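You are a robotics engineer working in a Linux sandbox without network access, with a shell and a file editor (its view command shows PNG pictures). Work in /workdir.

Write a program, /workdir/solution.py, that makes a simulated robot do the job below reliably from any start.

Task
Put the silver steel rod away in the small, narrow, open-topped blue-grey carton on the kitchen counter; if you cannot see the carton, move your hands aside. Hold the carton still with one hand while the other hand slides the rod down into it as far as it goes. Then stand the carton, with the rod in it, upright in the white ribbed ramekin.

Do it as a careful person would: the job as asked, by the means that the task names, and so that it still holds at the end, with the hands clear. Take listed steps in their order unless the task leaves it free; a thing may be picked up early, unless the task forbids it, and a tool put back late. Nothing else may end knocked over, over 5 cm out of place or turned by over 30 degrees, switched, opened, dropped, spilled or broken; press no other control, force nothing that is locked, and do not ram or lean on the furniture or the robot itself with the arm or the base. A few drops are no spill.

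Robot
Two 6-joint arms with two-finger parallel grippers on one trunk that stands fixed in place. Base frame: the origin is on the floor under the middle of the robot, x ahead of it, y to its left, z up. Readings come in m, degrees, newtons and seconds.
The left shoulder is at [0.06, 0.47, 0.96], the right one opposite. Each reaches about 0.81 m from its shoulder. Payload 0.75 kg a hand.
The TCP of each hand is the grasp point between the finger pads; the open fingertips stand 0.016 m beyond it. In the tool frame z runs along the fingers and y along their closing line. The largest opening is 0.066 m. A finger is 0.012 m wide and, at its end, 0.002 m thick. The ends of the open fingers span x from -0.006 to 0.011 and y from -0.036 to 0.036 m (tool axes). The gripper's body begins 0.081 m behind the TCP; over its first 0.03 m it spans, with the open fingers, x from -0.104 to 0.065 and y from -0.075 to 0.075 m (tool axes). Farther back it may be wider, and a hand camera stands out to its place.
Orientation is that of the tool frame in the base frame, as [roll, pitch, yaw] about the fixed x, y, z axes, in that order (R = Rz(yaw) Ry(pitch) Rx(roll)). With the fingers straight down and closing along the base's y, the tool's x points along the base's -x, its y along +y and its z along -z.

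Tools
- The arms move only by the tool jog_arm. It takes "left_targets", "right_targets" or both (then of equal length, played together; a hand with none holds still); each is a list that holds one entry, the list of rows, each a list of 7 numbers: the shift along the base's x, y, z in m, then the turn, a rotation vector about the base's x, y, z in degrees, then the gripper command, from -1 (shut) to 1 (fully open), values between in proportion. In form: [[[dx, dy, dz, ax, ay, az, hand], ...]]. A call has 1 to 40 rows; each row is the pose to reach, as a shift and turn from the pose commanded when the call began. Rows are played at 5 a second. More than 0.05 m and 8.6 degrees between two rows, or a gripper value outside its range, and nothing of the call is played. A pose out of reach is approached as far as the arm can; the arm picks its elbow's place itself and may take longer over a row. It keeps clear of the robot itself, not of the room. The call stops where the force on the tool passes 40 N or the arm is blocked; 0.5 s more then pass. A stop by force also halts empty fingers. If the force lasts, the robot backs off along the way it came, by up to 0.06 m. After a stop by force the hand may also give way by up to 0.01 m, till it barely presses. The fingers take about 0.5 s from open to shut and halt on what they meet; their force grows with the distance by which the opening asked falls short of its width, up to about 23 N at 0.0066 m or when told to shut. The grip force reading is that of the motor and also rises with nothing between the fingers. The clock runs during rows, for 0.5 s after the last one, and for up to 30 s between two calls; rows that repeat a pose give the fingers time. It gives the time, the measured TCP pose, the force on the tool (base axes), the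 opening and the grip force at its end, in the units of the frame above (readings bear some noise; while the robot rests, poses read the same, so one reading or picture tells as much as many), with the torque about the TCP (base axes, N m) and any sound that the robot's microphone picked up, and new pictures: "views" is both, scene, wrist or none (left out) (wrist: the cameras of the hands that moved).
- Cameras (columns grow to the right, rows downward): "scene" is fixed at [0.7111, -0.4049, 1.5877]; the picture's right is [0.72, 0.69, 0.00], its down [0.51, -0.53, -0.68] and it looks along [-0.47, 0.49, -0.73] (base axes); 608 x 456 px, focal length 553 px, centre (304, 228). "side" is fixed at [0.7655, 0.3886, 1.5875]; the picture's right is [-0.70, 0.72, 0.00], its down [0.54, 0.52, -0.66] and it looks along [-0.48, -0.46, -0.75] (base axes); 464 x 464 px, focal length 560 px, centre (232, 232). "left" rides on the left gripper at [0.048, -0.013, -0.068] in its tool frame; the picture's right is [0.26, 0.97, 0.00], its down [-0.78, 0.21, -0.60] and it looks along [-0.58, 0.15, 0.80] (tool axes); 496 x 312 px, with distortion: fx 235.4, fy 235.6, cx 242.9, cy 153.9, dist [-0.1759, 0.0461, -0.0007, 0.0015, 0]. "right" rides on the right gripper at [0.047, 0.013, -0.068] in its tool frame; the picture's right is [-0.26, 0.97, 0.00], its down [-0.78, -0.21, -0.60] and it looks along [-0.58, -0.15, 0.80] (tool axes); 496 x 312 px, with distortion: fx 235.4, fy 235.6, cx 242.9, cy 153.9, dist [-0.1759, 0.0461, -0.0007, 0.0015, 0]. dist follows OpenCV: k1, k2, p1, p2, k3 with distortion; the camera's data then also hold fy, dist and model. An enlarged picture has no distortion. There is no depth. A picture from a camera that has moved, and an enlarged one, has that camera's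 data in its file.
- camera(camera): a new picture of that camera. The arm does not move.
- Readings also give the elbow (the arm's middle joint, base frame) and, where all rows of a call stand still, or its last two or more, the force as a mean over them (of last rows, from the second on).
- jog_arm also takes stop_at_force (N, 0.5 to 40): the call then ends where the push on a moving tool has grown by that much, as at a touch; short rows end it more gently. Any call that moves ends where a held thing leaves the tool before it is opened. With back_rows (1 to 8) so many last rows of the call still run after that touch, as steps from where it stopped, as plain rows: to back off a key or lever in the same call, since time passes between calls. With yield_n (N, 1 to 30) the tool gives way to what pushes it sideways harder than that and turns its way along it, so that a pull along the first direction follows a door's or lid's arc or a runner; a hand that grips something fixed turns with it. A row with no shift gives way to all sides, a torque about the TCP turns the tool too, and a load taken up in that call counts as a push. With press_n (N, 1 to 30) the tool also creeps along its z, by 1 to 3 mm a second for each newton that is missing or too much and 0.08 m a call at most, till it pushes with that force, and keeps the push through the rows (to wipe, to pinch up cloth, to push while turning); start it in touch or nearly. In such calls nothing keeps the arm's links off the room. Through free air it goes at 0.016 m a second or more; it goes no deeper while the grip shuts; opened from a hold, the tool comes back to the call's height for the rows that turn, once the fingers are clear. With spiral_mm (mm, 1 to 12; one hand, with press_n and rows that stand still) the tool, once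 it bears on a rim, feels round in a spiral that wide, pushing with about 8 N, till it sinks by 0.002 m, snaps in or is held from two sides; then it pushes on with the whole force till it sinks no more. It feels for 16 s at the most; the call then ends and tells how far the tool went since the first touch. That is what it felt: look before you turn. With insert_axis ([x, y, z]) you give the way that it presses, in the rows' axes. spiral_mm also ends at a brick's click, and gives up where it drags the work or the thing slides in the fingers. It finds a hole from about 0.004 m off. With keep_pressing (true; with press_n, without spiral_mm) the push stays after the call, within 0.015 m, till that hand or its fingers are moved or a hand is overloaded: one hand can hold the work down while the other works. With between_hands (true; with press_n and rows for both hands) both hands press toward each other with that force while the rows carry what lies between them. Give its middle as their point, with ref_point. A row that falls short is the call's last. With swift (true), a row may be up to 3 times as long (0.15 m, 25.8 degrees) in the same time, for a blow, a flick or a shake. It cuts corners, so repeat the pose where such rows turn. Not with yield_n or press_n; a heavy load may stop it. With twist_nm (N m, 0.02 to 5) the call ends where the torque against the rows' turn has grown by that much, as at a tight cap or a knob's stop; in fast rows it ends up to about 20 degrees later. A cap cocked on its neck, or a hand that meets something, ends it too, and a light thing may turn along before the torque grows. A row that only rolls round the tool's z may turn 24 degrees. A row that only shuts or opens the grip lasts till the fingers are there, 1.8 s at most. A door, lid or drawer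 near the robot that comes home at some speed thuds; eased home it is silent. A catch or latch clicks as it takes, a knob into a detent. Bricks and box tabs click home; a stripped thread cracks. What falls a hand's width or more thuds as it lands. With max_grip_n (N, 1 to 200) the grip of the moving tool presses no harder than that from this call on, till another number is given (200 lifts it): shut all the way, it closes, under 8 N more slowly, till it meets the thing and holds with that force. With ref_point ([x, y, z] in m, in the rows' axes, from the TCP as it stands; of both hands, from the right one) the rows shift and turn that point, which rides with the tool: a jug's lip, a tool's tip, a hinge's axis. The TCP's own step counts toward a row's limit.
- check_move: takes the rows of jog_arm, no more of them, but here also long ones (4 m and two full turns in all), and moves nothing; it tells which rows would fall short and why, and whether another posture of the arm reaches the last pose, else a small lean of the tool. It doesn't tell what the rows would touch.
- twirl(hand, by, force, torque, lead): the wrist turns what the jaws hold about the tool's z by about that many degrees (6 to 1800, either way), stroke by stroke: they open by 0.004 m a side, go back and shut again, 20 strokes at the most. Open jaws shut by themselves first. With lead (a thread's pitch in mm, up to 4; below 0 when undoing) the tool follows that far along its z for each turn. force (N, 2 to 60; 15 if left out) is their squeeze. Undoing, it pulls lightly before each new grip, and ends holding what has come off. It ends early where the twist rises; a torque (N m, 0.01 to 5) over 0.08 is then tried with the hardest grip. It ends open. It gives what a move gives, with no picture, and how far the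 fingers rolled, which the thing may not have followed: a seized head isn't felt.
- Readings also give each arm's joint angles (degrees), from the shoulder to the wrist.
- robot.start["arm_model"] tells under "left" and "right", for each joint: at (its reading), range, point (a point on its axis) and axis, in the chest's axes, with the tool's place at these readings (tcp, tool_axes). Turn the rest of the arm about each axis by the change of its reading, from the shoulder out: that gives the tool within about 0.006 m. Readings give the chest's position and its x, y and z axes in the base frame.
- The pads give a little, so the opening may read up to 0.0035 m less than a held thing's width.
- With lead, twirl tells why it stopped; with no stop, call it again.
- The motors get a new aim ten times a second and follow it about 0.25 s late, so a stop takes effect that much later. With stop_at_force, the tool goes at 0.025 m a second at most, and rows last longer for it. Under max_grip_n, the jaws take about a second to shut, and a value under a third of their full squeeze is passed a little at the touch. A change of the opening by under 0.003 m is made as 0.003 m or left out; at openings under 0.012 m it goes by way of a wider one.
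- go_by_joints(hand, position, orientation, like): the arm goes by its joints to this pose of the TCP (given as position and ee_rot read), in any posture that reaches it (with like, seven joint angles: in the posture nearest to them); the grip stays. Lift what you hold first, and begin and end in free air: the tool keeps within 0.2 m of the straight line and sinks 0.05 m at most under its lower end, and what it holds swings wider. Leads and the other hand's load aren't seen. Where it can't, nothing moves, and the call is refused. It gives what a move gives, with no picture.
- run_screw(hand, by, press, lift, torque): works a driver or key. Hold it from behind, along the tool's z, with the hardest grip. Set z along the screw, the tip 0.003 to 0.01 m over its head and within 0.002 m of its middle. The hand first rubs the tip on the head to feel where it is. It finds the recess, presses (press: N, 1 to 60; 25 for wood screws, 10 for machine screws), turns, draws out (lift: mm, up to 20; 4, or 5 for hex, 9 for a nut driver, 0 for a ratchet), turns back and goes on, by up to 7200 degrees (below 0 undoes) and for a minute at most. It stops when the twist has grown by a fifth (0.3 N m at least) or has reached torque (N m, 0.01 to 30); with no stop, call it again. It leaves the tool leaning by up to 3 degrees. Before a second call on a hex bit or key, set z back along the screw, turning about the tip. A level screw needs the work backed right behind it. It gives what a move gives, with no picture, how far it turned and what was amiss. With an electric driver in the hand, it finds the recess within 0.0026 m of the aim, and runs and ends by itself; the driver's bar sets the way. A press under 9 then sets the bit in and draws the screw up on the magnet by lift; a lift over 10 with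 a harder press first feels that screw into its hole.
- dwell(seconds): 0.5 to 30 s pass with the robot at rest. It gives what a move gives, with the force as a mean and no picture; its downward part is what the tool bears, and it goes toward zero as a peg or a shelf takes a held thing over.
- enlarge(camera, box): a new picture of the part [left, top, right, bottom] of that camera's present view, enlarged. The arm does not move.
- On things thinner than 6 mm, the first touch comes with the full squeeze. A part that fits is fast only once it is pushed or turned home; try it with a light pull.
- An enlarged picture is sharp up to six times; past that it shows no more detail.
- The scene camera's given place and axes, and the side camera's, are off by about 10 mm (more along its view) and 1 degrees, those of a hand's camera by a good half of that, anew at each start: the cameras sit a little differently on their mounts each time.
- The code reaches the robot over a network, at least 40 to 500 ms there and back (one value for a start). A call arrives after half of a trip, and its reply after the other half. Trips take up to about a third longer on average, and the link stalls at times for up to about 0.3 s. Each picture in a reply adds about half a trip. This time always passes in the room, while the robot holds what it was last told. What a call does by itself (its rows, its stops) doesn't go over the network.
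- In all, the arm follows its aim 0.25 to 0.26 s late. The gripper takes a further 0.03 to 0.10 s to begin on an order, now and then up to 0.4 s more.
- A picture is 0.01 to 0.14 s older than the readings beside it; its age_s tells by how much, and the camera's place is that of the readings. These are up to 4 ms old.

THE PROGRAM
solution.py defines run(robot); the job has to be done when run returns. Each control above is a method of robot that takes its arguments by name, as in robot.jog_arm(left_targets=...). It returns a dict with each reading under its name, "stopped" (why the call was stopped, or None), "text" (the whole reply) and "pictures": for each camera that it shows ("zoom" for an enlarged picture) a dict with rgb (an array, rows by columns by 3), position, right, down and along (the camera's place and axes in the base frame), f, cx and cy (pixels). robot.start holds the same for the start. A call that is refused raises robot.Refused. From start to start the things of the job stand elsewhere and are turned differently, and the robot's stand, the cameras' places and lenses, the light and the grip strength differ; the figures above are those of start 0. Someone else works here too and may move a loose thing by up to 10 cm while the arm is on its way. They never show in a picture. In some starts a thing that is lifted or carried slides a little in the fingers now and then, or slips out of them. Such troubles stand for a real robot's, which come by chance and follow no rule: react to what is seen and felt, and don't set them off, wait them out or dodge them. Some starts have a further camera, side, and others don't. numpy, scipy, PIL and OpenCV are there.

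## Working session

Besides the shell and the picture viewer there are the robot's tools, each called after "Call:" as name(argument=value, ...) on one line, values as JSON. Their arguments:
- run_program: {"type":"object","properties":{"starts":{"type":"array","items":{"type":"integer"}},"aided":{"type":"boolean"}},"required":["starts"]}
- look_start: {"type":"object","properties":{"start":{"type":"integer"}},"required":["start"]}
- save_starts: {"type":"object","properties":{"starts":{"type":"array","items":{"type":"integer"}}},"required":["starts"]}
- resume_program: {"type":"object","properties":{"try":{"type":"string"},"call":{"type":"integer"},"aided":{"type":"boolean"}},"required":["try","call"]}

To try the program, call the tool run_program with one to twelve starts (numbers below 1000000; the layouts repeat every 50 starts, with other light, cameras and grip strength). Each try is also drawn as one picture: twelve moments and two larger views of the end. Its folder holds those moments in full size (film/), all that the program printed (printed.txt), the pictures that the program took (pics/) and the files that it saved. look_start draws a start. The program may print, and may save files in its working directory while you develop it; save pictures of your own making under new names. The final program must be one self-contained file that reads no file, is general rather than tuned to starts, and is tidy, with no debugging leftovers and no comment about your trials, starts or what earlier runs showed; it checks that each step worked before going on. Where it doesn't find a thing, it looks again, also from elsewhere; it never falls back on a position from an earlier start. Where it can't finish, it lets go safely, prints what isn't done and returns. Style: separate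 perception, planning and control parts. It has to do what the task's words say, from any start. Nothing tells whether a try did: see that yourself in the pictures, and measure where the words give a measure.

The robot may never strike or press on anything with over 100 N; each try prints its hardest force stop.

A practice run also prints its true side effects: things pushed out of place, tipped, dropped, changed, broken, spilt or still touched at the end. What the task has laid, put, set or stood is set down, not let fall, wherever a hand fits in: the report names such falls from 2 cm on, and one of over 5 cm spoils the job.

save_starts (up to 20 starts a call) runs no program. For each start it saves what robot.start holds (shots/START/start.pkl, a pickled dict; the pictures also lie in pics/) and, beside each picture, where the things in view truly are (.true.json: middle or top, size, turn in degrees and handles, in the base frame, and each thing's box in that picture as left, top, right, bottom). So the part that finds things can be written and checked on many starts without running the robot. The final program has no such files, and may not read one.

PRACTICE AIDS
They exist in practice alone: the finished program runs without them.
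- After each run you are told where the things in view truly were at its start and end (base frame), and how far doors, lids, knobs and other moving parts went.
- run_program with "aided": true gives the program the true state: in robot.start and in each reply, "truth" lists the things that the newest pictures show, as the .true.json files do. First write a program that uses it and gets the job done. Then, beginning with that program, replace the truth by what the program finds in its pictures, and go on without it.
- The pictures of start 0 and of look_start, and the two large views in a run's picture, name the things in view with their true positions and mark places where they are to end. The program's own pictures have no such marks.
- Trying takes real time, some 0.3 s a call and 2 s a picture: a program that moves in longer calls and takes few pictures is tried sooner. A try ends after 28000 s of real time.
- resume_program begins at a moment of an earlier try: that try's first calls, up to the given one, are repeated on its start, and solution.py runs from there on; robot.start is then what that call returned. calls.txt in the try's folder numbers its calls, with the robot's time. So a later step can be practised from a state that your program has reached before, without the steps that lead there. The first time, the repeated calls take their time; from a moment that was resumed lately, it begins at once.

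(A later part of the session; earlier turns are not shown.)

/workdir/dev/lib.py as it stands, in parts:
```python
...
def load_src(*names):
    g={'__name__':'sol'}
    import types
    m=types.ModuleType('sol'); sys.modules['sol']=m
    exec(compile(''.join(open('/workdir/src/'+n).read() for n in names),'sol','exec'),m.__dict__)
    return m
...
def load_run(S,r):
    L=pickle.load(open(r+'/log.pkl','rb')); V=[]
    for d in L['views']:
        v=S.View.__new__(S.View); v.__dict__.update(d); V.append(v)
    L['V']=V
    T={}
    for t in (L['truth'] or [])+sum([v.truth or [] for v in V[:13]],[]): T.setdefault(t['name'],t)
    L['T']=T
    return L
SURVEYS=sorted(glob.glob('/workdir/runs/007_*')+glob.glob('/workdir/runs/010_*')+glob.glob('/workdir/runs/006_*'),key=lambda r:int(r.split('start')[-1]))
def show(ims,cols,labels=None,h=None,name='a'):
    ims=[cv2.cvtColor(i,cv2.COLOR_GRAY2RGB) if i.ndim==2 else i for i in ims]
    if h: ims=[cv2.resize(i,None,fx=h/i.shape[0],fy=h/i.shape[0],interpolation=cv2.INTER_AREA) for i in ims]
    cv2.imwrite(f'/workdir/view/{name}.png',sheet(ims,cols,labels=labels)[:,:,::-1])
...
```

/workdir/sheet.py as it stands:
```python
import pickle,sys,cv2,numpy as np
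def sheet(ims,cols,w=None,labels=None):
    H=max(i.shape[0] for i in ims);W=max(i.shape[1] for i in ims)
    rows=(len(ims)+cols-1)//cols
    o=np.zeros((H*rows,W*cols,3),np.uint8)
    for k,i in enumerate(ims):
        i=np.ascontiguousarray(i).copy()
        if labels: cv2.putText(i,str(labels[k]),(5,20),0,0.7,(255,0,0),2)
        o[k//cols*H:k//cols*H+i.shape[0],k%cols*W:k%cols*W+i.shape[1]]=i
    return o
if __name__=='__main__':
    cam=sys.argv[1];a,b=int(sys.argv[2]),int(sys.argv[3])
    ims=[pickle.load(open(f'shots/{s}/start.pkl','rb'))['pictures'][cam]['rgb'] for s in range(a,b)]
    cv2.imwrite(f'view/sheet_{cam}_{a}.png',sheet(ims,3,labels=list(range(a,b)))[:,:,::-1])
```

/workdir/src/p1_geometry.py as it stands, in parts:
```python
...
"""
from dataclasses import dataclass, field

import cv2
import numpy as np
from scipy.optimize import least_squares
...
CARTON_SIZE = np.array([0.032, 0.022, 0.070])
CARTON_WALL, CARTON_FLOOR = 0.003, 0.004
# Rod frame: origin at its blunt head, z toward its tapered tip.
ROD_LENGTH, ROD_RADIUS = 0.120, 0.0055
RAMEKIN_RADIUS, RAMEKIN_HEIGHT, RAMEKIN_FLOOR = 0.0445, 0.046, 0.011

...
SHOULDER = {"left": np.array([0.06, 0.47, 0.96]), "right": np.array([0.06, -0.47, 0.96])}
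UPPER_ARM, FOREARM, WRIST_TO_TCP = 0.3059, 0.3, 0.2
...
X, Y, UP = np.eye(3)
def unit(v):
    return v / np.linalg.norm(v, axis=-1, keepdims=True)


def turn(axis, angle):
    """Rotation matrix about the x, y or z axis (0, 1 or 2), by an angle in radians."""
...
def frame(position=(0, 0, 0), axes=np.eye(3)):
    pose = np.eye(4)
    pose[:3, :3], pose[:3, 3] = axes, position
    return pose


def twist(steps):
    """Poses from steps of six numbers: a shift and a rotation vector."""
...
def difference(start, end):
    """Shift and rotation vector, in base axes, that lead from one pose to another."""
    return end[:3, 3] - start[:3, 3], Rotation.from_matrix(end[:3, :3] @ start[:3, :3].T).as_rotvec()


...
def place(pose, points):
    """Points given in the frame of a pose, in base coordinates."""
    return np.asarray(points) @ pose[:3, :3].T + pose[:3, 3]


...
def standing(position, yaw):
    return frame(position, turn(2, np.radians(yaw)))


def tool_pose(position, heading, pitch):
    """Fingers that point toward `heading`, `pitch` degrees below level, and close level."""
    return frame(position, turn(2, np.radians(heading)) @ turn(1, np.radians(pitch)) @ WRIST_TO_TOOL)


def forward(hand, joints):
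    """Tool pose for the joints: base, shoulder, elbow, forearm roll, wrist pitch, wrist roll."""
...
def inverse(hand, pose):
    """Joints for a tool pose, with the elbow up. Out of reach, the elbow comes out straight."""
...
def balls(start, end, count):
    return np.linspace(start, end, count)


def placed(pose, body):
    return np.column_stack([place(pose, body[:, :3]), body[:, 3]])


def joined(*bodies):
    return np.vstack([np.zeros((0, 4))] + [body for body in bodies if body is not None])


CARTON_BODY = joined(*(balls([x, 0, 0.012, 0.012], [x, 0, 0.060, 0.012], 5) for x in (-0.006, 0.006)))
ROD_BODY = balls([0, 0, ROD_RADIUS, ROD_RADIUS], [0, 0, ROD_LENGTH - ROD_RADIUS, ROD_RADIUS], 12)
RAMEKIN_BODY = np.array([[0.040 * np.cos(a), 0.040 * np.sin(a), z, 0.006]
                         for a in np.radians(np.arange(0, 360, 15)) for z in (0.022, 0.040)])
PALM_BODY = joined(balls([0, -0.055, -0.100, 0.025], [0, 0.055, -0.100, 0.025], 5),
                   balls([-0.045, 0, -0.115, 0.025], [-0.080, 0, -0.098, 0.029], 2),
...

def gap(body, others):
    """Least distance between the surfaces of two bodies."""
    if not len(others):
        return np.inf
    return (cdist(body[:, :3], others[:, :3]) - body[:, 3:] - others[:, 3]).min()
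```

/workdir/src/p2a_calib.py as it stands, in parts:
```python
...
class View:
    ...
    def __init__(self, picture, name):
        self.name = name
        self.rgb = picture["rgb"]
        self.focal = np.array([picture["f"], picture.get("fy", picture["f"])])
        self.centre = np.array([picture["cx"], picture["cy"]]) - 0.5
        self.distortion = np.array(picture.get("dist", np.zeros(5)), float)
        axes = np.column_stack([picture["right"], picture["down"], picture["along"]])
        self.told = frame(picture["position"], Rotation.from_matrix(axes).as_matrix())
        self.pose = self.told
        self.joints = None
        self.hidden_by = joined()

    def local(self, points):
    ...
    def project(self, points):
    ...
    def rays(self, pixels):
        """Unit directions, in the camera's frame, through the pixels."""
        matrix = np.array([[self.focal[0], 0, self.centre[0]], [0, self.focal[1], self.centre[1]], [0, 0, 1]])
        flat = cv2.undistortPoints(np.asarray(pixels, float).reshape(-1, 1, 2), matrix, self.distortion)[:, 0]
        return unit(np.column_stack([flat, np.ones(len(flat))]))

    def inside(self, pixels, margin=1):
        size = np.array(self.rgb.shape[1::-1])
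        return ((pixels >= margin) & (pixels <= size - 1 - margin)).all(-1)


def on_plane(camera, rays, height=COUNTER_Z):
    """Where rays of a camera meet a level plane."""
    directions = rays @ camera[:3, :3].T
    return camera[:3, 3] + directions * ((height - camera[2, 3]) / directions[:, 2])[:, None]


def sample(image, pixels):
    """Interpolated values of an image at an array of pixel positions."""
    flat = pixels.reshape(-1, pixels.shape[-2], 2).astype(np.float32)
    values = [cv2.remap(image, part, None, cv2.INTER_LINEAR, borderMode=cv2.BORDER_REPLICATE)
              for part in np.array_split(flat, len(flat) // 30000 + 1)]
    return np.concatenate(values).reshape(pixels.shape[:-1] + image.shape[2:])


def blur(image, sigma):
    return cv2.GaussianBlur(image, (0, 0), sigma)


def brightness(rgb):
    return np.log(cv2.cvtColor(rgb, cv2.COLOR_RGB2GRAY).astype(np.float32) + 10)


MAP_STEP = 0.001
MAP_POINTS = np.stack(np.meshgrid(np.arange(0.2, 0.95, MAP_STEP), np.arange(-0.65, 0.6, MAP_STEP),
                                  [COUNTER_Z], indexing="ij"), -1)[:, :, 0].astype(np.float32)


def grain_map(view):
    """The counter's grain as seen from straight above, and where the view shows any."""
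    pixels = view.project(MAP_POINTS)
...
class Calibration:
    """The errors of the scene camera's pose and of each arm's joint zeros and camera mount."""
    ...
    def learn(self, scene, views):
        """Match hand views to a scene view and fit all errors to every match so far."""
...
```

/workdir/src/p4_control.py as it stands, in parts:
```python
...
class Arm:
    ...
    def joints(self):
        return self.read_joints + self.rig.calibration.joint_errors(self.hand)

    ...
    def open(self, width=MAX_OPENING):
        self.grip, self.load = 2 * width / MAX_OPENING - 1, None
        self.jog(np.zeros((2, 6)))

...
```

View /workdir/view/a.png

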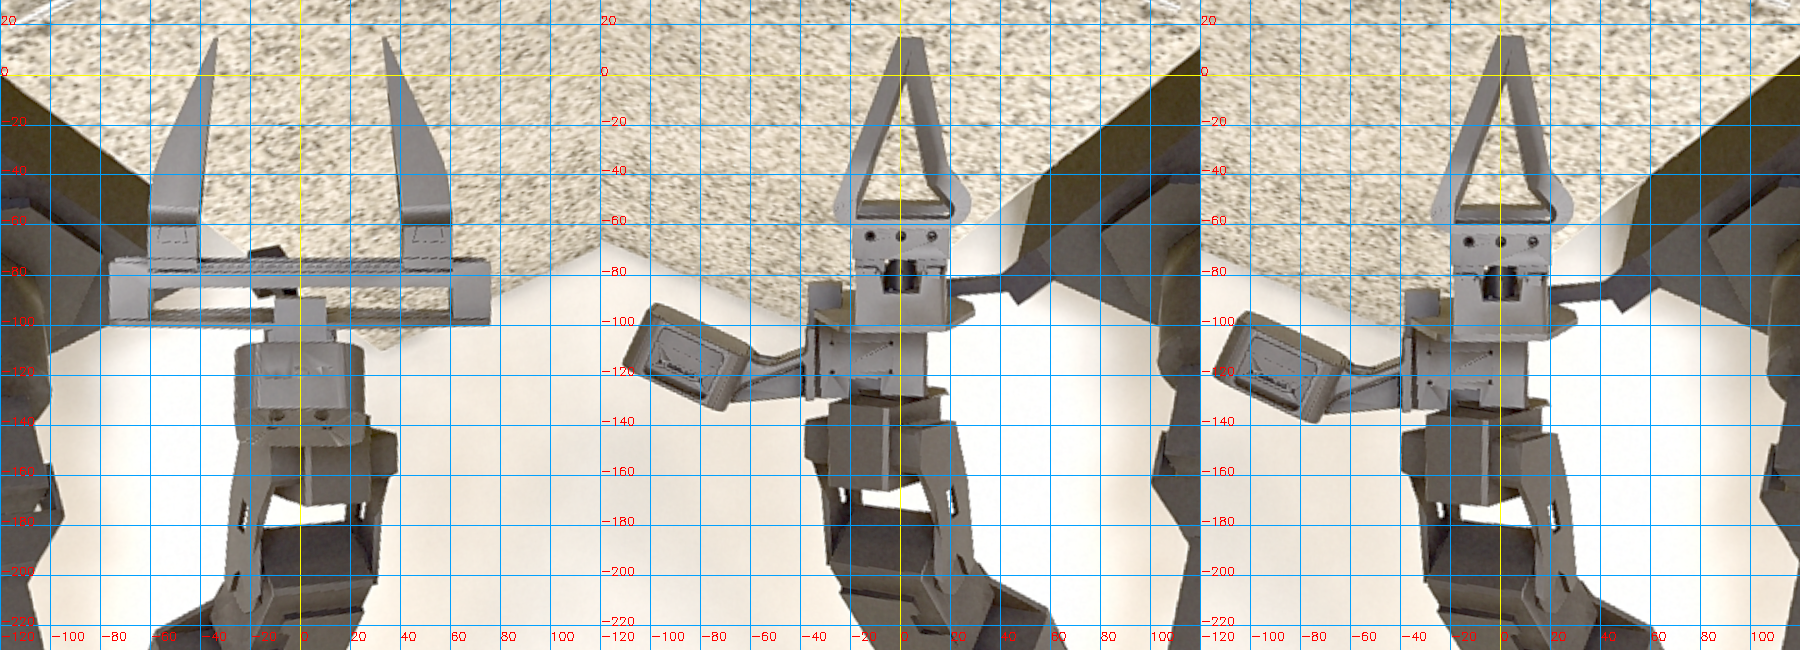

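```bash
cd /workdir; python - <<'EOF'
s=open('src/p1_geometry.py').read()
a=s.index('PALM_BODY = '); b=s.index('def gap(')
s=s[:a]+'''FINGER_BODY = np.vstack([np.stack([balls([0.002, 0.003, 0.011, 0.004], [-0.015, 0.017, -0.054, 0.012], 7),
                                   balls([0.006, 0.003, 0.011, 0.004], [0.017, 0.017, -0.054, 0.012], 7)],
                                  1).reshape(-1, 4), [0, 0.017, -0.068, 0.018]])
PALM_BODY = joined(balls([0, -0.057, -0.088, 0.023], [0, 0.057, -0.088, 0.023], 6),
                   balls([-0.045, 0, -0.112, 0.020], [-0.087, 0, -0.113, 0.030], 2),
                   balls([0.030, 0, -0.086, 0.016], [0.048, 0, -0.080, 0.021], 2),
                   balls([-0.008, 0, -0.125, 0.033], [0, 0, -0.200, 0.038], 3))
FINGER_BALLS, FINGERTIP_BALLS = 2 * len(FINGER_BODY), 12


def arm_body(hand, joints, opening):
    """Fingers, palm and forearm in base coordinates, in order from the fingertips back."""
    tool = forward(hand, joints)
    finger = FINGER_BODY + [0, opening / 2, 0, 0]
    fingers = np.stack([finger, finger * [1, -1, 1, 1]], 1).reshape(-1, 4)
    elbow = SHOULDER[hand] + UPPER_ARM * (turn(2, joints[0]) @ turn(1, joints[1]))[:, 0]
    wrist = place(tool, -WRIST_TO_TCP * UP)
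    return joined(placed(tool, joined(fingers, PALM_BODY)), balls([*wrist, 0.04], [*elbow, 0.04], 7)[1:])


'''+s[b:]
open('src/p1_geometry.py','w').write(s)

s=open('src/p2a_calib.py').read()
s=s.replace('''        self.hidden_by = joined()
''','''        self.hidden_by = joined()  # body of whatever may stand in the way
        self.tint = 0.0  # blueness of the counter as this camera renders it
        self._features = {}
''')
s=s.replace('''        return ((pixels >= margin) & (pixels <= size - 1 - margin)).all(-1)
''','''        return ((pixels >= margin) & (pixels <= size - 1 - margin)).all(-1)

    @cached_property
    def _range(self):
        """For every fourth pixel, how far the view is free."""
        rows, cols = self.rgb.shape[:2]
        pixels = np.stack(np.meshgrid(np.arange(0, cols + 3, 4), np.arange(0, rows + 3, 4)), -1)
        centres = self.local(self.hidden_by[:, :3])
        along = self.rays(pixels) @ centres.T
        hit = ((centres ** 2).sum(1) - along ** 2 < self.hidden_by[:, 3] ** 2) & (along > 0)
        return np.where(hit, along, 9).min(1, initial=9).reshape(pixels.shape[:2])

    def sees(self, points):
        pixels, local = self.project(points), self.local(points)
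        inside = self.inside(pixels, 2) & (local[..., 2] > 0.01)
        cells = np.rint(np.where(inside[..., None], pixels, 0) / 4).astype(int)
        return inside & (np.linalg.norm(local, axis=-1) < self._range[cells[..., 1], cells[..., 0]])

    def features(self, softness):
        """Per pixel: the direction of lines, as cosine and sine of twice its angle, and the blueness."""
        level = max(0, round(2 * np.log2(softness / 0.7)))
        if 0 not in self._features:
            grey = 16 * np.sqrt(blur(self.rgb.astype(np.float32), 0.8).mean(2) + 4)
            across, down = cv2.Scharr(grey, -1, 1, 0) / 32, cv2.Scharr(grey, -1, 0, 1) / 32
            energy = across ** 2 + down ** 2
            energy += 0.5 * blur(energy, 3) + 1.5
            blue = np.clip((blueness(self.rgb) - self.tint) / 0.3, -0.3, 1)
            self._features[0] = np.dstack([(down ** 2 - across ** 2) / energy, -2 * across * down / energy, blue])
        if level not in self._features:
            self._features[level] = blur(self._features[0], 0.7 * 2 ** (level / 2))
        return self._features[level]
''')
s=s.replace('''MAP_STEP = 0.001
''','''def blueness(rgb):
    smooth = blur(rgb.astype(np.float32), 0.8) + 10
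    return np.log(smooth[..., 2] / smooth[..., 0])


MAP_STEP = 0.001
''')
open('src/p2a_calib.py','w').write(s)
s=open('src/p1_geometry.py').read()
s=s.replace("from dataclasses import dataclass, field\n","from dataclasses import dataclass, field\nfrom functools import cached_property\nfrom itertools import product\n")
open('src/p1_geometry.py','w').write(s)
EOF
cat > src/p2b_things.py <<'EOF'
# ======================================================================================
# Perception: the three things
# ======================================================================================

# An outline tells what a thing should look like from an eye point, in the thing's own frame.
# Each row is a point, a direction, the weight of a line in that direction and that of blueness.

def marks(points, direction, line=0.0, blue=0.0):
    points = np.reshape(points, (-1, 3))
    return np.column_stack([points, np.broadcast_to(direction, points.shape),
                            np.broadcast_to([line, blue], (len(points), 2))])


def spaced(start, end, spacing=0.005):
    count = max(2, round(np.linalg.norm(end - start) / spacing))
    return start + np.outer((np.arange(count) + 0.5) / count, end - start)


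def carton_outline(eye):
    half, middle = CARTON_SIZE / 2, CARTON_SIZE[2] / 2 * UP
    faces = {(axis, sign): sign * (eye - middle)[axis] > half[axis] for axis in range(3) for sign in (-1, 1)}
    rows = []
    for axis, first, second in product(range(3), (-1, 1), (-1, 1)):
        a, b = (axis + 1) % 3, (axis + 2) % 3
        along, out = np.eye(3)[axis], first * np.eye(3)[a] + second * np.eye(3)[b]
        edge = spaced(middle + (out - along) * half, middle + (out + along) * half)
        shown = int(faces[a, first]) + int(faces[b, second])
        if shown == 1:
            aside = unit(np.cross(along, eye - edge[0]))
            aside *= 0.0012 * np.sign(aside @ out)
            rows += [marks(edge, along, line=1), marks(edge - aside, along, blue=1), marks(edge + aside, along, blue=-1)]
        elif shown == 2:
            rows.append(marks(edge, along, line=0.4))
    for axis, sign in product(range(2), (-1, 1)):
        along, out = np.eye(3)[1 - axis], sign * np.eye(3)[axis]
        if faces[axis, sign]:
            stripe = spaced((out - along) * half, (out + along) * half) + CARTON_STRIPE * UP
            rows.append(marks(stripe, along, line=1))
        if faces[2, 1]:
            lip = spaced((out - along) * (half - CARTON_LIP), (out + along) * (half - CARTON_LIP))
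            rows.append(marks(lip + 2 * middle, along, line=0.6))
    return np.vstack(rows)


def rod_outline(eye):
    aside = unit(np.cross(UP, eye))
    heights = spaced(0 * UP, ROD_LENGTH * UP, 0.003)
    radii = np.interp(heights[:, 2], *ROD_PROFILE)[:, None]
    rows = [marks(heights + lane * radii * aside, UP, line=0.6, blue=0.4) for lane in (-0.45, 0.45)]
    for side in (-aside, aside):
        rows += [marks(heights + 0.95 * radii * side, UP, line=1, blue=0.2),
                 marks(heights + (radii + 0.0015) * side, UP, line=-0.8, blue=-0.6)]
    for end, out, radius in ((0, -1, ROD_PROFILE[1][0]), (ROD_LENGTH, 1, ROD_PROFILE[1][-1])):
        across = spaced(-radius * aside, radius * aside, 0.002) + end * UP
        rows += [marks(across + out * beyond * UP, UP, line=-1, blue=-0.5) for beyond in (0.002, 0.005, 0.008)]
        rows += [marks(across - out * within * UP, UP, line=0.7, blue=0.5) for within in (0.002, 0.005, 0.008)]
    return np.vstack(rows)


def ramekin_outline(eye):
    angles = np.radians(np.arange(0, 360, 6))
    out = np.column_stack([np.cos(angles), np.sin(angles), 0 * angles])
    along = np.cross(UP, out)
    near = out @ eye > RAMEKIN_RADIUS
    rim = (RAMEKIN_HEIGHT - 0.001) * UP
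    rows = [marks((RAMEKIN_RADIUS * out + rim)[~near], along[~near], line=1),
            marks(RAMEKIN_MOUTH * out + rim, along, line=1),
            marks((RAMEKIN_FOOT * out + 0.002 * UP)[near], along[near], line=1),
            marks((RAMEKIN_RADIUS - 0.002) * out[~near] + rim, UP, blue=1),
            marks((RAMEKIN_RADIUS + 0.003) * out[~near] + rim, UP, blue=-1)]
    return np.vstack(rows)


def evidence(view, outline, poses, softness):
    """How well each pose of an outline fits a view; `softness` is a blur in metres."""
    points = np.einsum("pij,nj->pni", poses[:, :3, :3], outline[:, :3]) + poses[:, None, :3, 3]
    pixels = view.project(points)
    ahead = view.project(points[0] + 1e-3 * outline[:, 3:6] @ poses[0, :3, :3].T) - pixels[0]
    angles = 2 * np.arctan2(ahead[:, 1], ahead[:, 0])
    scale = view.focal[0] / np.linalg.norm(view.local(points[0].mean(0)))
    weights = np.column_stack([outline[:, 6] * np.cos(angles), outline[:, 6] * np.sin(angles), outline[:, 7]])
    return np.einsum("pnc,nc->p", sample(view.features(softness * scale), pixels), weights)


@dataclass
class Fit:
    pose: np.ndarray
    quality: float  # share of the visible outline that the pictures confirm
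    seen: float  # how many whole outlines the views show together

    @property
    def merit(self):
        return self.quality * self.seen / (self.seen + 0.3)


def fit(thing, views, pose, spread, axes=np.eye(3), finest=0.0004):
    """The best pose near a guess. `spread` is its doubt, as shifts and turns along the axes."""
    random, spread = np.random.default_rng(0), np.array(spread, float)
    reach = np.array([1, 1, 1, *[thing.middle[2]] * 3])
    softness = max((spread * reach).max(), 2 * finest)
    while True:
        outlines, seen, weight = [], 0, 0
        for view in views:
            whole = thing.outline(np.linalg.solve(pose, view.pose)[:3, 3])
            shown = whole[view.sees(place(pose, whole[:, :3]))]
            if len(shown) > len(whole) / 10:
                outlines.append((view, shown))
                seen += len(shown) / len(whole)
                weight += shown[:, 6:].clip(0).sum()
        if not outlines:
            return Fit(pose, 0.0, 0.0)
        steps = random.normal(size=(150, 6)) * np.minimum(spread, softness / reach)
        steps[0] = 0
        pivot = frame(place(pose, thing.middle), axes)
        poses = pivot @ twist(steps) @ np.linalg.solve(pivot, pose)
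        scores = sum(evidence(view, shown, poses, max(softness / 2, finest)) for view, shown in outlines)
        if softness < finest:
            return Fit(poses[scores.argmax()], scores.max() / weight, seen)
        pose = pivot @ twist(steps[np.argsort(scores)[-5:]].mean(0)) @ np.linalg.solve(pivot, pose)
        softness *= 0.72


@dataclass(frozen=True, eq=False)
class Thing:
    name: str
    outline: callable
    body: np.ndarray
    middle: np.ndarray


CARTON = Thing("carton", carton_outline, CARTON_BODY, CARTON_SIZE[2] / 2 * UP)
ROD = Thing("rod", rod_outline, ROD_BODY, ROD_LENGTH / 2 * UP)
RAMEKIN = Thing("ramekin", ramekin_outline, RAMEKIN_BODY, RAMEKIN_HEIGHT / 2 * UP)


EOF
python - <<'EOF'
s=open('/workdir/src/p1_geometry.py').read()
s=s.replace("CARTON_WALL, CARTON_FLOOR = 0.003, 0.004","CARTON_LIP, CARTON_FLOOR, CARTON_STRIPE = 0.0015, 0.004, 0.046")
s=s.replace("RAMEKIN_RADIUS, RAMEKIN_HEIGHT, RAMEKIN_FLOOR = 0.0445, 0.046, 0.011","ROD_PROFILE = ([0, 0.060, 0.066, 0.108, 0.120], [0.0055, 0.0055, 0.0043, 0.0043, 0.0022])  # radius along it\nRAMEKIN_RADIUS, RAMEKIN_MOUTH, RAMEKIN_FOOT = 0.0445, 0.040, 0.041\nRAMEKIN_HEIGHT, RAMEKIN_FLOOR = 0.046, 0.008")
open('/workdir/src/p1_geometry.py','w').write(s)
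s=open('/workdir/dev/lib.py').read()
s=s.replace("v.__dict__.update(d); V.append(v)","""v.__dict__.update(d); v._features={}; V.append(v)
    if 'tint' not in L['views'][0]:
        P=S.MAP_POINTS[100:500:10,350:950:10]
        for v in V:
            e={h:L['errors'][{'left':6,'right':18}[h]:][:6] for h in S.HANDS}
            B=[]
            for h in S.HANDS:
                q=S.inverse(h,v.tools[h])+(e[h] if len(V) and any(v is w for w in V[:13]) else 0)
                b=S.arm_body(h,q,v.widths[h]); B.append(b[:S.FINGER_BALLS] if h==v.name else b)
            v.hidden_by=np.vstack(B)
        for n in ('scene','left','right'):
            c=[S.sample(S.blueness(v.rgb),v.project(P))[v.sees(P)] for v in V[:13] if v.name==n]
            for v in V:
                if v.name==n and c: v.tint=float(np.median(np.concatenate(c)))""")
s+='''
def draw(S,v,thing,pose,im=None,col=(0,255,0),k=1):
    if im is None: im=cv2.resize((255*(v.rgb/255)**0.7).astype(np.uint8),None,fx=k,fy=k)
    o=thing.outline(np.linalg.solve(pose,v.pose)[:3,3]); o=o[o[:,6]>=0.8]
    P=S.place(pose,o[:,:3]); px=(v.project(P)+.5)*k-.5
    for p,s in zip(px,v.sees(P)):
        if abs(p).max()<1e4: cv2.circle(im,tuple(np.rint(p).astype(int)),1,col if s else (255,0,0),-1)
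    return im
def true_poses(S,T):
    c=T['open eyelet setter carton']; r=T['eyelet setter']; m=T['ramekin']
    return {S.CARTON:S.standing([*c['centre'][:2],0.89],c['yaw']),
      S.ROD:S.frame([r['centre'][0]+.06,r['centre'][1],0.8955],S.turn(1,-np.pi/2)), S.RAMEKIN:S.standing([*m['centre'][:2],0.89],0)}
'''
open('/workdir/dev/lib.py','w').write(s)
EOF
cat > dev/t16.py <<'EOF'
import sys; sys.path.insert(0,'dev')
from lib import *
S=load_src('p1_geometry.py','p2a_calib.py','p2b_things.py')
ims=[]
for r in ('006_start24','007_start1','010_start11'):
    L=load_run(S,'runs/'+r); P=true_poses(S,L['T'])
    for k,th in ((13,S.ROD),(14,S.CARTON),(15,S.RAMEKIN)):
        t=time.time(); v=L['V'][k]; f=S.fit(th,[v],P[th],[.005,.005,0,0,0,0 if th is S.RAMEKIN else .1])
        s,ro=S.difference(P[th],f.pose); print(r,th.name,s*1000,np.degrees(ro),round(f.quality,2),round(time.time()-t,2))
        ims.append(draw(S,v,th,f.pose))
show(ims,3)
EOF
python dev/t16.py
```

```text
006_start24 rod [ 2.788 -3.917  0.   ] [ 0.    -0.    -0.191] 0.45 0.13
006_start24 carton [ 3.212 -5.465  0.   ] [ 0.     0.    -2.292] 0.55 0.12
006_start24 ramekin [ 0.825 -4.43   0.   ] [0. 0. 0.] 0.38 0.08
007_start1 rod [ 1.144 -1.371  0.   ] [-0.    -0.    -0.107] 0.4 0.12
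007_start1 carton [ 3.422 -2.153  0.   ] [ 0.     0.    -1.799] 0.61 0.1
007_start1 ramekin [ 3.407 -2.246  0.   ] [0. 0. 0.] 0.38 0.08
010_start11 rod [ 8.098 -3.074  0.   ] [ 0.    -0.    -0.348] 0.46 0.12
010_start11 carton [ 6.685 -2.916  0.   ] [ 0.     0.    -0.628] 0.59 0.1
010_start11 ramekin [ 4.664 -3.686  0.   ] [0. 0. 0.] 0.4 0.09
```

View /workdir/view/a.png

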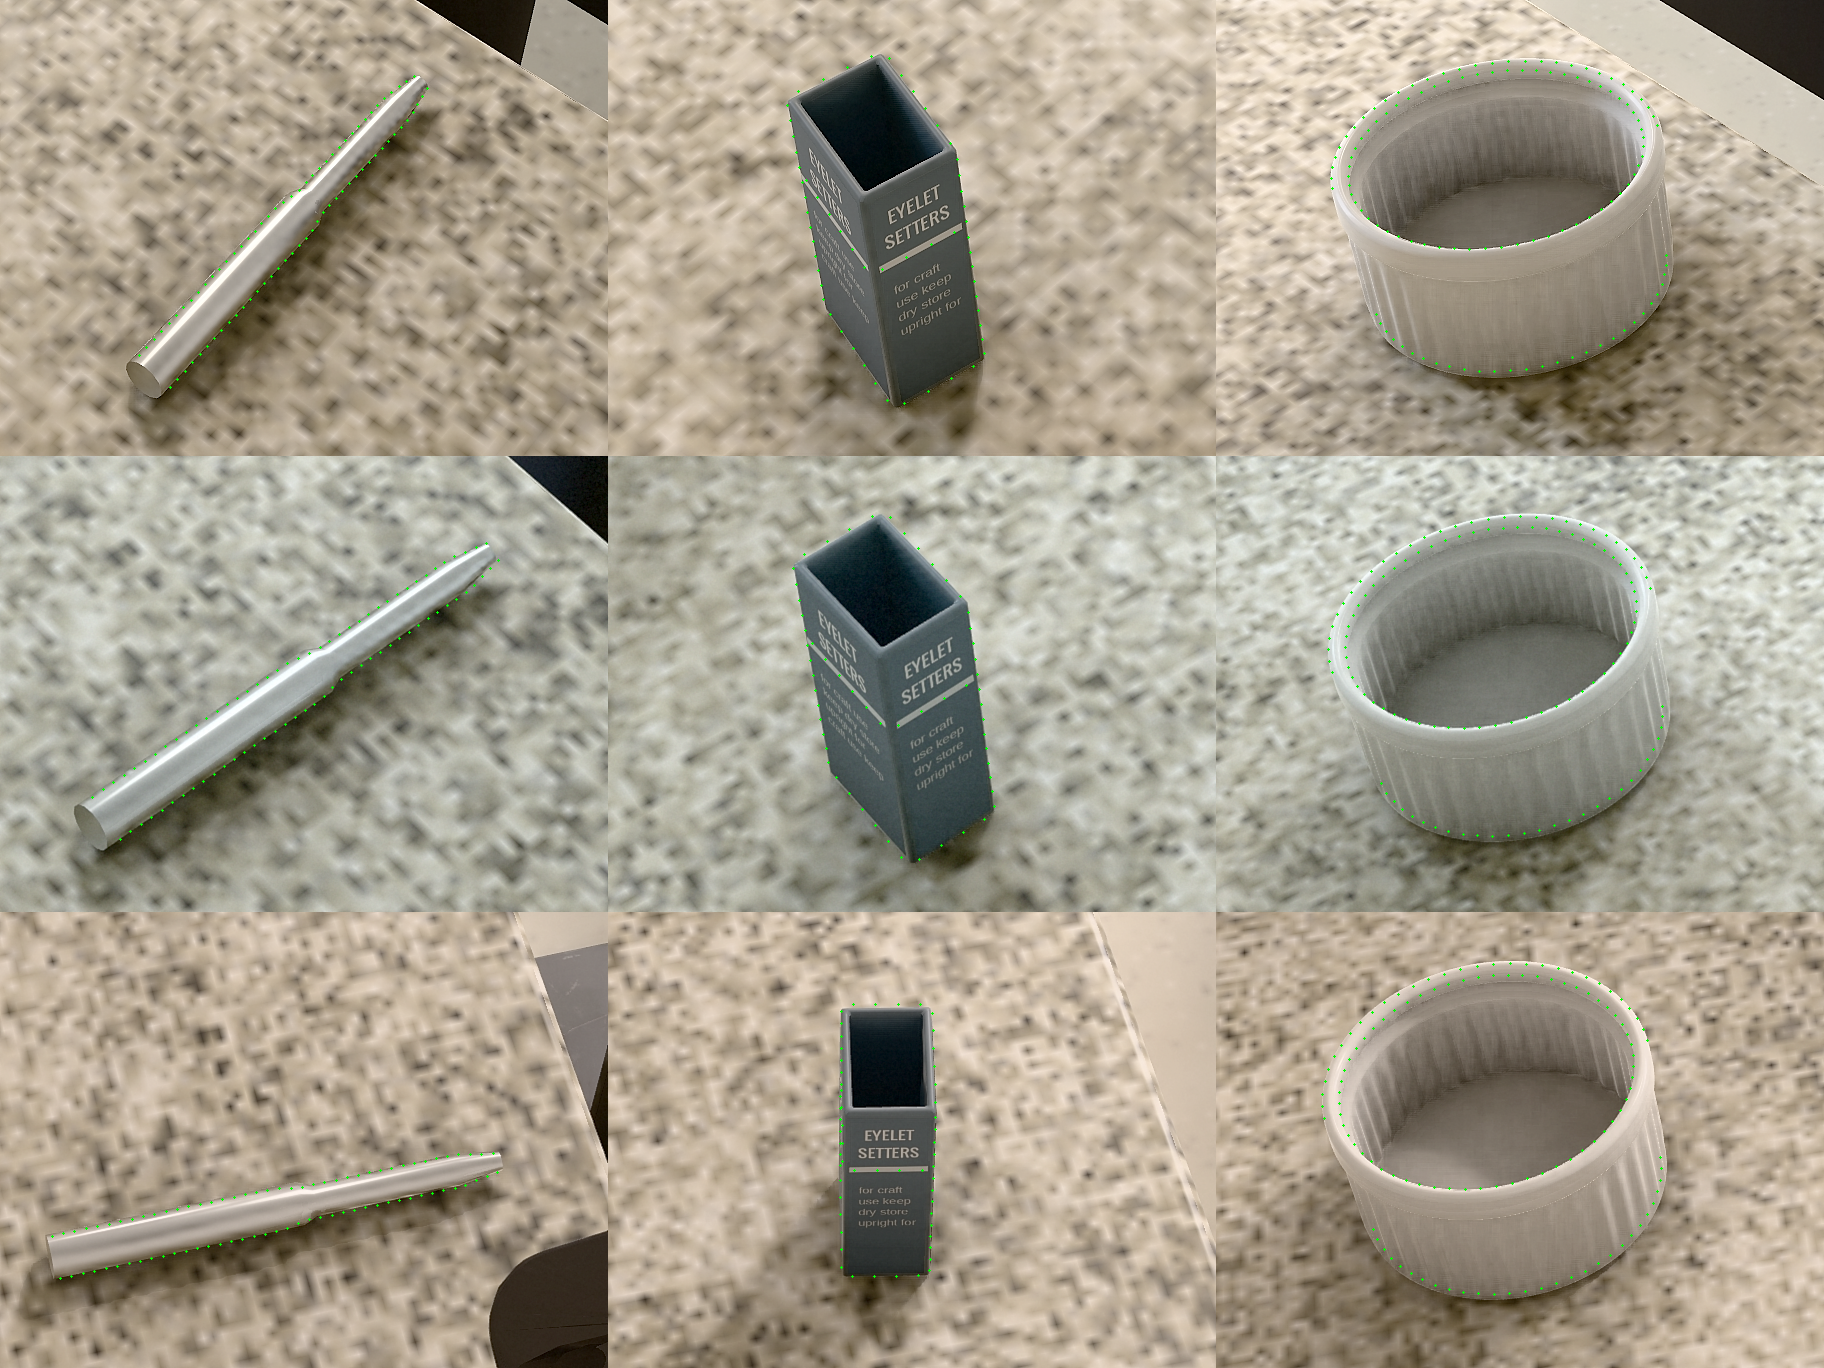

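```bash
cd /workdir; sed -i 's/CARTON_LIP, CARTON_FLOOR, CARTON_STRIPE = 0.0015, 0.004, 0.046/CARTON_LIP, CARTON_FLOOR, CARTON_STRIPE = 0.0017, 0.004, 0.047/; s/ROD_PROFILE = (\[0, 0.060, 0.066, 0.108, 0.120\], \[0.0055, 0.0055, 0.0043, 0.0043, 0.0022\])/ROD_PROFILE = ([0, 0.062, 0.066, 0.108, 0.120], [0.0055, 0.0055, 0.0042, 0.0042, 0.0026])/; s/RAMEKIN_RADIUS, RAMEKIN_MOUTH, RAMEKIN_FOOT = 0.0445, 0.040, 0.041/RAMEKIN_RADIUS, RAMEKIN_MOUTH, RAMEKIN_FOOT = 0.0445, 0.040, 0.042/' src/p1_geometry.py
cat > dev/t17.py <<'EOF'
import sys; sys.path.insert(0,'dev')
from lib import *
np.set_printoptions(precision=1)
S=load_src('p1_geometry.py','p2a_calib.py','p2b_things.py')
for r in SURVEYS:
    L=load_run(S,r); P=true_poses(S,L['T']); out=r.split('start')[-1].ljust(3)
    for k,th in ((13,S.ROD),(14,S.CARTON),(15,S.RAMEKIN)):
        sp=[.006,.006,0,0,0,0 if th is S.RAMEKIN else .1]
        f=S.fit(th,[L['V'][k]],P[th],sp)
        c=lambda p:S.place(p,th.middle)[:2]*1000
        out+=' | %s %.2f'%(c(f.pose)-c(P[th]),f.quality)
        for vs in (L['V'][1:7],L['V'][7:13]):
            g=S.fit(th,vs,P[th],sp)
            if g.seen>.5: out+=' %s %.2f'%(c(g.pose)-c(f.pose),g.quality)
    print(out)
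EOF
python dev/t17.py
```

```text
0   | [ 0.1 -1.1] 0.38 [1.4 0.5] 0.45 [0.1 0.8] 0.34 | [ 2.  -0.8] 0.62 [-0.1 -0.1] 0.40 [-0.1  0.1] 0.44 | [ 3.4 -1.3] 0.53 [ 0.2 -0.1] 0.43 [0.1 0.4] 0.52
1   | [ 1.3 -1.2] 0.40 [ 2.6 -0. ] 0.45 [2.4 0.6] 0.37 | [ 3.4 -2.2] 0.61 [0.1 0.5] 0.43 [-0.2 -0.2] 0.47 | [ 3.  -1.5] 0.38 [ 0.  -0.7] 0.42 [ 0.5 -1.7] 0.51
2   | [-0.1 -0.3] 0.44 [-1.3 -0.3] 0.52 [-1.6  0.2] 0.41 | [ 0.4 -0.1] 0.56 [0.3 0.1] 0.47 [-0.4 -0. ] 0.47 | [2.4 0.2] 0.43 [-1.1 -0.6] 0.46 [-0.5 -0.2] 0.58
3   | [0.6 0.5] 0.45 [-1.7  0.4] 0.48 [-1.2  0.6] 0.37 | [0.4 0.7] 0.63 [0.6 0. ] 0.48 [-0.2 -0.1] 0.44 | [0.8 0.3] 0.49 [ 0.6 -0.8] 0.45 [ 0.2 -0.1] 0.55
4   | [-0.2 -2.7] 0.46 [1.2 1. ] 0.36 [2.1 0.7] 0.31 | [ 2.4 -3. ] 0.54 [-0.   0.2] 0.39 [-0.3 -0. ] 0.39 | [ 2.5 -2.4] 0.50 [-0.7 -3. ] 0.44 [-0.7 -0.9] 0.56
5   | [-6.3  3.6] 0.41 [-2.6  0.6] 0.42 [-3.1  0.5] 0.37 | [-6.7  6. ] 0.62 [ 0.  -0.6] 0.50 [-0.4 -2.8] 0.37 | [0.1 4.8] 0.47 [ 0.6 -0.1] 0.46 [ 0.9 -0.1] 0.57
6   | [-0.8  1.6] 0.47 [-1. -0.] 0.39 [-1.   0.4] 0.39 | [-0.   2.4] 0.62 [0.9 0.6] 0.43 [-0.9 -0.7] 0.41 | [2.6 2.9] 0.35 [-0.5 -1.4] 0.44 [-0.7 -0.9] 0.54
7   | [10.5  2.3] 0.41 [2.8 0.7] 0.42 [-1.6  1.8] 0.39 | [11.9  2.7] 0.66 [-0.3 -0.3] 0.44 [-0.8 -0.9] 0.42 | [12.6  1.3] 0.42 [-0.1  0.1] 0.49 [-0.1  0.4] 0.53
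8   | [-3.4 -1.4] 0.38 [-1.5  0.4] 0.52 [-1.5  0.8] 0.36 | [-2.5 -0.2] 0.60 [ 0.3 -0.8] 0.46 [-0.3 -0.8] 0.45 | [-1.1 -1.9] 0.41 [-2.  -0.9] 0.42 [-0.7  0.4] 0.48
9   | [ 0.1 -2.5] 0.41 [2.7 0.9] 0.37 [2.1 0.6] 0.35 | [ 0.9 -3.4] 0.60 [ 0.1 -0.3] 0.41 [-0.5 -0.9] 0.43 | [-0.8 -3.8] 0.49 [ 0.5 -0.1] 0.49 [0.6 0.1] 0.58
10  | [0.2 0.2] 0.45 [-0.  0.] 0.47 [-1.1  0.1] 0.41 | [ 1.1 -0.4] 0.61 [-0.3  0.1] 0.47 [0.5 0.3] 0.43 | [ 1.4 -0.1] 0.40 [-1.4 -1. ] 0.40 [-0.5 -0.6] 0.53
11  | [ 8.1 -2.7] 0.47 [0.4 0.2] 0.51 [-1.5  0.3] 0.31 | [ 6.7 -3. ] 0.59 [-0.7 -0.2] 0.44 [ 0.6 -0.6] 0.37 | [ 4.6 -3.2] 0.43 [-0.4 -1.2] 0.48 [-0.1 -0.8] 0.54
12  | [-7.9  1. ] 0.46 [-0.5 -0.4] 0.44 [-0.5 -1.1] 0.39 | [-6.5  1.2] 0.55 [ 1.5 -0.2] 0.38 [-1.4 -0.6] 0.40 | [-4.9  2.5] 0.44 [-1. -3.] 0.41 [ 0.7 -2.2] 0.49
13  | [-6.5  1.1] 0.49 [-0.2 -0.2] 0.48 [-0.2  0.5] 0.36 | [-4.   1.2] 0.56 [ 0.5 -0. ] 0.49 [-0.5  0.1] 0.45 | [-2.1  1.6] 0.47 [-1.3 -1.2] 0.44 [ 0.2 -0.7] 0.50
14  | [-3.8  4.5] 0.48 [-1.1 -0.2] 0.41 [0.6 0.7] 0.36 | [-1.9  5.6] 0.50 [1.7 0.1] 0.38 [-1.5 -0.8] 0.41 | [1.2 4.9] 0.44 [-0.1 -2.2] 0.42 [-0.  -1.5] 0.54
15  | [-5.   5.4] 0.36 [ 2.2 -0.3] 0.46 [-0.1  0.4] 0.37 | [-2.2  4.5] 0.60 [0.6 0.6] 0.40 [ 0.5 -0.4] 0.42 | [-1.4  3.9] 0.55 [ 0.5 -4.8] 0.48 [ 0.2 -0.2] 0.49
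16  | [-9.8  2.3] 0.46 [-0.7  0.4] 0.49 [-0.2  0.8] 0.37 | [-8.5  2.3] 0.49 [0.4 0.2] 0.48 [-0.5 -1.2] 0.36 | [-6.3  1.4] 0.44 [-0.7 -0.2] 0.47 [-0.7  0.1] 0.51
17  | [-3.4 -2.6] 0.38 [-0.3  0.3] 0.52 [-0.5 -0.1] 0.39 | [-2.1 -2.3] 0.57 [ 0.2 -0.8] 0.41 [ 0.3 -1.2] 0.33 | [-3.6 -3.7] 0.44 [-1.  -0.8] 0.40 [0.1 0.4] 0.58
24  | [ 2.6 -3.7] 0.45 [0.2 0.3] 0.42 [1.3 0.4] 0.39 | [ 3.2 -5.5] 0.55 [0.3 0.2] 0.44 [-0.4 -0. ] 0.45 | [ 0.9 -4.5] 0.39 [-0.4 -0.8] 0.47 [-0.1  0.1] 0.54
36  | [ 1.2 -0.7] 0.44 [0.5 0.4] 0.47 [1.4 1.1] 0.37 | [ 2.7 -0.8] 0.57 [ 0.1 -0.3] 0.42 [ 0.2 -0.9] 0.38 | [ 1.9 -1.6] 0.50 [-0.4 -0.9] 0.45 [-0.9 -0. ] 0.52
```

```bash
cd /workdir; cat > dev/t18.py <<'EOF'
import sys; sys.path.insert(0,'dev')
from lib import *
from scipy.optimize import least_squares
np.set_printoptions(precision=1)
S=load_src('p1_geometry.py','p2a_calib.py','p2b_things.py')
if not os.path.exists('dev/matches.pkl'):
    M={}
    for r in SURVEYS:
        L=load_run(S,r); V=L['V']; C=S.Calibration()
        for v in V[:13]: v.pose=v.told
        C.learn(V[0],V[1:13])
        M[r]=(V[0].told,[(v.name,v.told,v.joints,a,b) for v,a,b in C.matches])
    pickle.dump(M,open('dev/matches.pkl','wb'))
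M=pickle.load(open('dev/matches.pkl','rb'))
def solve(told,ms,mode):
    sp=np.r_[S.Calibration.SPREAD,[.01,.01,.01] if mode>=1 else [1e-7]*3,[.005]*6 if mode==2 else [1e-7]*6]
    def mis(x,prior=True):
        e=x*sp; sc=told@S.twist(e[:6]); out=[x] if prior else []
        B=S.frame([0,0,.96])@S.twist([0,0,e[30],e[31],e[32],0])@S.frame([0,0,-.96])
        for n,t,q,a,b in ms:
            k=6 if n=='left' else 18; d=e[33:36] if n=='left' else e[36:39]
            P=B@S.frame(d)@S.forward(n,q+e[k:k+6])@np.linalg.solve(S.forward(n,q),t)@S.twist(e[k+6:k+12])
            out.append((S.unit(S.place(np.linalg.inv(P),S.on_plane(sc,b)))-a).ravel()/.004)
        return np.concatenate(out)
    x=least_squares(mis,np.zeros(len(sp))).x; e=x*sp
    B=S.frame([0,0,.96])@S.twist([0,0,e[30],e[31],e[32],0])@S.frame([0,0,-.96])
    q=S.inverse('left',S.tool_pose([.42,.2,.9],0,90)); z=(B@S.frame(e[33:36])@S.forward('left',q+e[6:12]))[:3,3]
    return np.sqrt((mis(x,False)**2).mean())*4,e,z
for r,(told,ms) in M.items():
    o=[solve(told,ms,m) for m in (0,1,2)]
    print(r.split('start')[-1].ljust(3),'rms %.2f %.2f %.2f'%tuple(x[0] for x in o),'stand',o[1][1][30:33]*1000,'arms',o[2][1][33:]*1000,'tcp',(o[1][2]-o[0][2])*1000,(o[2][2]-o[0][2])*1000)
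EOF
python dev/t18.py
```

```text
0   rms 0.59 0.53 0.40 stand [-0.8 -0.3  2.6] arms [ 3.3  2.9  1.  -2.7 -2.2 -0.9] tcp [-0.4  0.2 -0.3] [ 1.9 -1.   0.5]
1   rms 0.42 0.38 0.37 stand [-0.2  0.5 -2.9] arms [-2.2 -0.2  0.  -0.9  1.  -0.1] tcp [ 0.1 -0.1  0.1] [-1.9  0.5 -0. ]
2   rms 0.46 0.34 0.32 stand [-0.1 -0.2  4.8] arms [ 0.5  1.6  0.2  0.5  0.1 -0.2] tcp [-0.2  0.  -0.2] [0.6 1.2 0. ]
3   rms 0.39 0.31 0.29 stand [ 0.7 -1.1 -2.1] arms [ 1.7  0.2  0.4 -1.5 -1.1 -0.2] tcp [0.2 0.2 0. ] [ 1.2 -1.3  0.2]
4   rms 0.38 0.32 0.30 stand [ 0.5 -0.5 -1.6] arms [ 0.5  0.1  1.5 -3.3  0.4 -1.4] tcp [0.2 0.2 0.1] [-0.4 -1.4  0.1]
5   rms 0.85 0.48 0.46 stand [-0.4  0.8 10. ] arms [ 5.  -0.4  0.5 -7.3  1.2 -0.6] tcp [-0.1  0.3 -0.2] [ 1.2 -4.3 -0.4]
6   rms 0.47 0.42 0.38 stand [ 1.4 -0.5  4.1] arms [ 3.1  1.   2.2 -3.5  0.5 -1.9] tcp [0.4 0.1 0.3] [ 1.7 -1.9  0.3]
7   rms 0.55 0.54 0.36 stand [-0.1  0.9  1.7] arms [ 1.3 -2.4  0.1 -6.1  3.1 -0.4] tcp [-0.  -0.1  0.1] [-1.9 -3.6 -0.8]
8   rms 0.76 0.47 0.42 stand [-0.3 -4.3  5.2] arms [ 3.2  1.6  1.  -2.9 -1.  -0.9] tcp [-0.5  0.7 -1.1] [ 1.5 -1.  -0.7]
9   rms 0.53 0.51 0.44 stand [ 0.2 -2.2  0.8] arms [-1.2  1.8  0.   1.5 -1.1  0.2] tcp [ 0.   0.5 -0.4] [0.1 2.5 0. ]
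10  rms 0.40 0.37 0.34 stand [ 0.8 -0.3 -0.4] arms [-0.2 -0.4 -0.6  1.9  1.6  0.6] tcp [0.2 0.1 0.2] [ 0.3  1.2 -0. ]
11  rms 0.61 0.57 0.38 stand [-1.9 -0.7 -2.1] arms [-3.3  2.5  0.6  0.4 -2.7 -0.7] tcp [-0.6 -0.1 -0.7] [-1.8  2.3 -0. ]
12  rms 0.66 0.48 0.35 stand [-0.4  1.   6.5] arms [-0.2  2.6 -0.2 -0.2 -2.4  0.3] tcp [-0.4 -0.2 -0. ] [0.2 1.2 0.5]
13  rms 0.48 0.43 0.43 stand [0.8 0.3 4.3] arms [ 3.6  0.7  1.2 -0.3  0.4 -1. ] tcp [0.1 0.  0.2] [ 2.7 -1.   0.2]
14  rms 0.38 0.37 0.37 stand [ 0.2 -0.6 -0.2] arms [ 0.3  0.6  0.1 -2.   0.6 -0. ] tcp [ 0.1  0.1 -0.1] [-0.3 -0.1 -0.1]
15  rms 0.63 0.45 0.38 stand [-0.1  4.2 -2.7] arms [-0.6 -2.3 -1.5  1.4  0.   1.4] tcp [ 0.2 -0.9  0.8] [-0.3 -1.5  0.5]
16  rms 0.66 0.60 0.47 stand [-1.  -2.8 -2.2] arms [ 0.   1.8  1.6  1.1 -2.8 -1.6] tcp [-0.5  0.5 -0.8] [ 0.8  1.1 -0.3]
17  rms 0.50 0.42 0.38 stand [-0.8  1.9  1.4] arms [-0.4  1.8 -0.6  0.8  0.   0.5] tcp [-0.2 -0.3  0.1] [0.1 1.5 0.3]
24  rms 0.48 0.40 0.39 stand [0.1 0.  4.9] arms [-4.3  1.5  0.2  2.6  0.9 -0.2] tcp [-0.1 -0.  -0.1] [-2.2  3.8  0. ]
36  rms 0.50 0.43 0.43 stand [ 0.8 -0.9 -2.4] arms [-1.6  1.   0.1  0.8  1.4  0. ] tcp [0.3 0.2 0.1] [-0.6  2.2  0.1]
```

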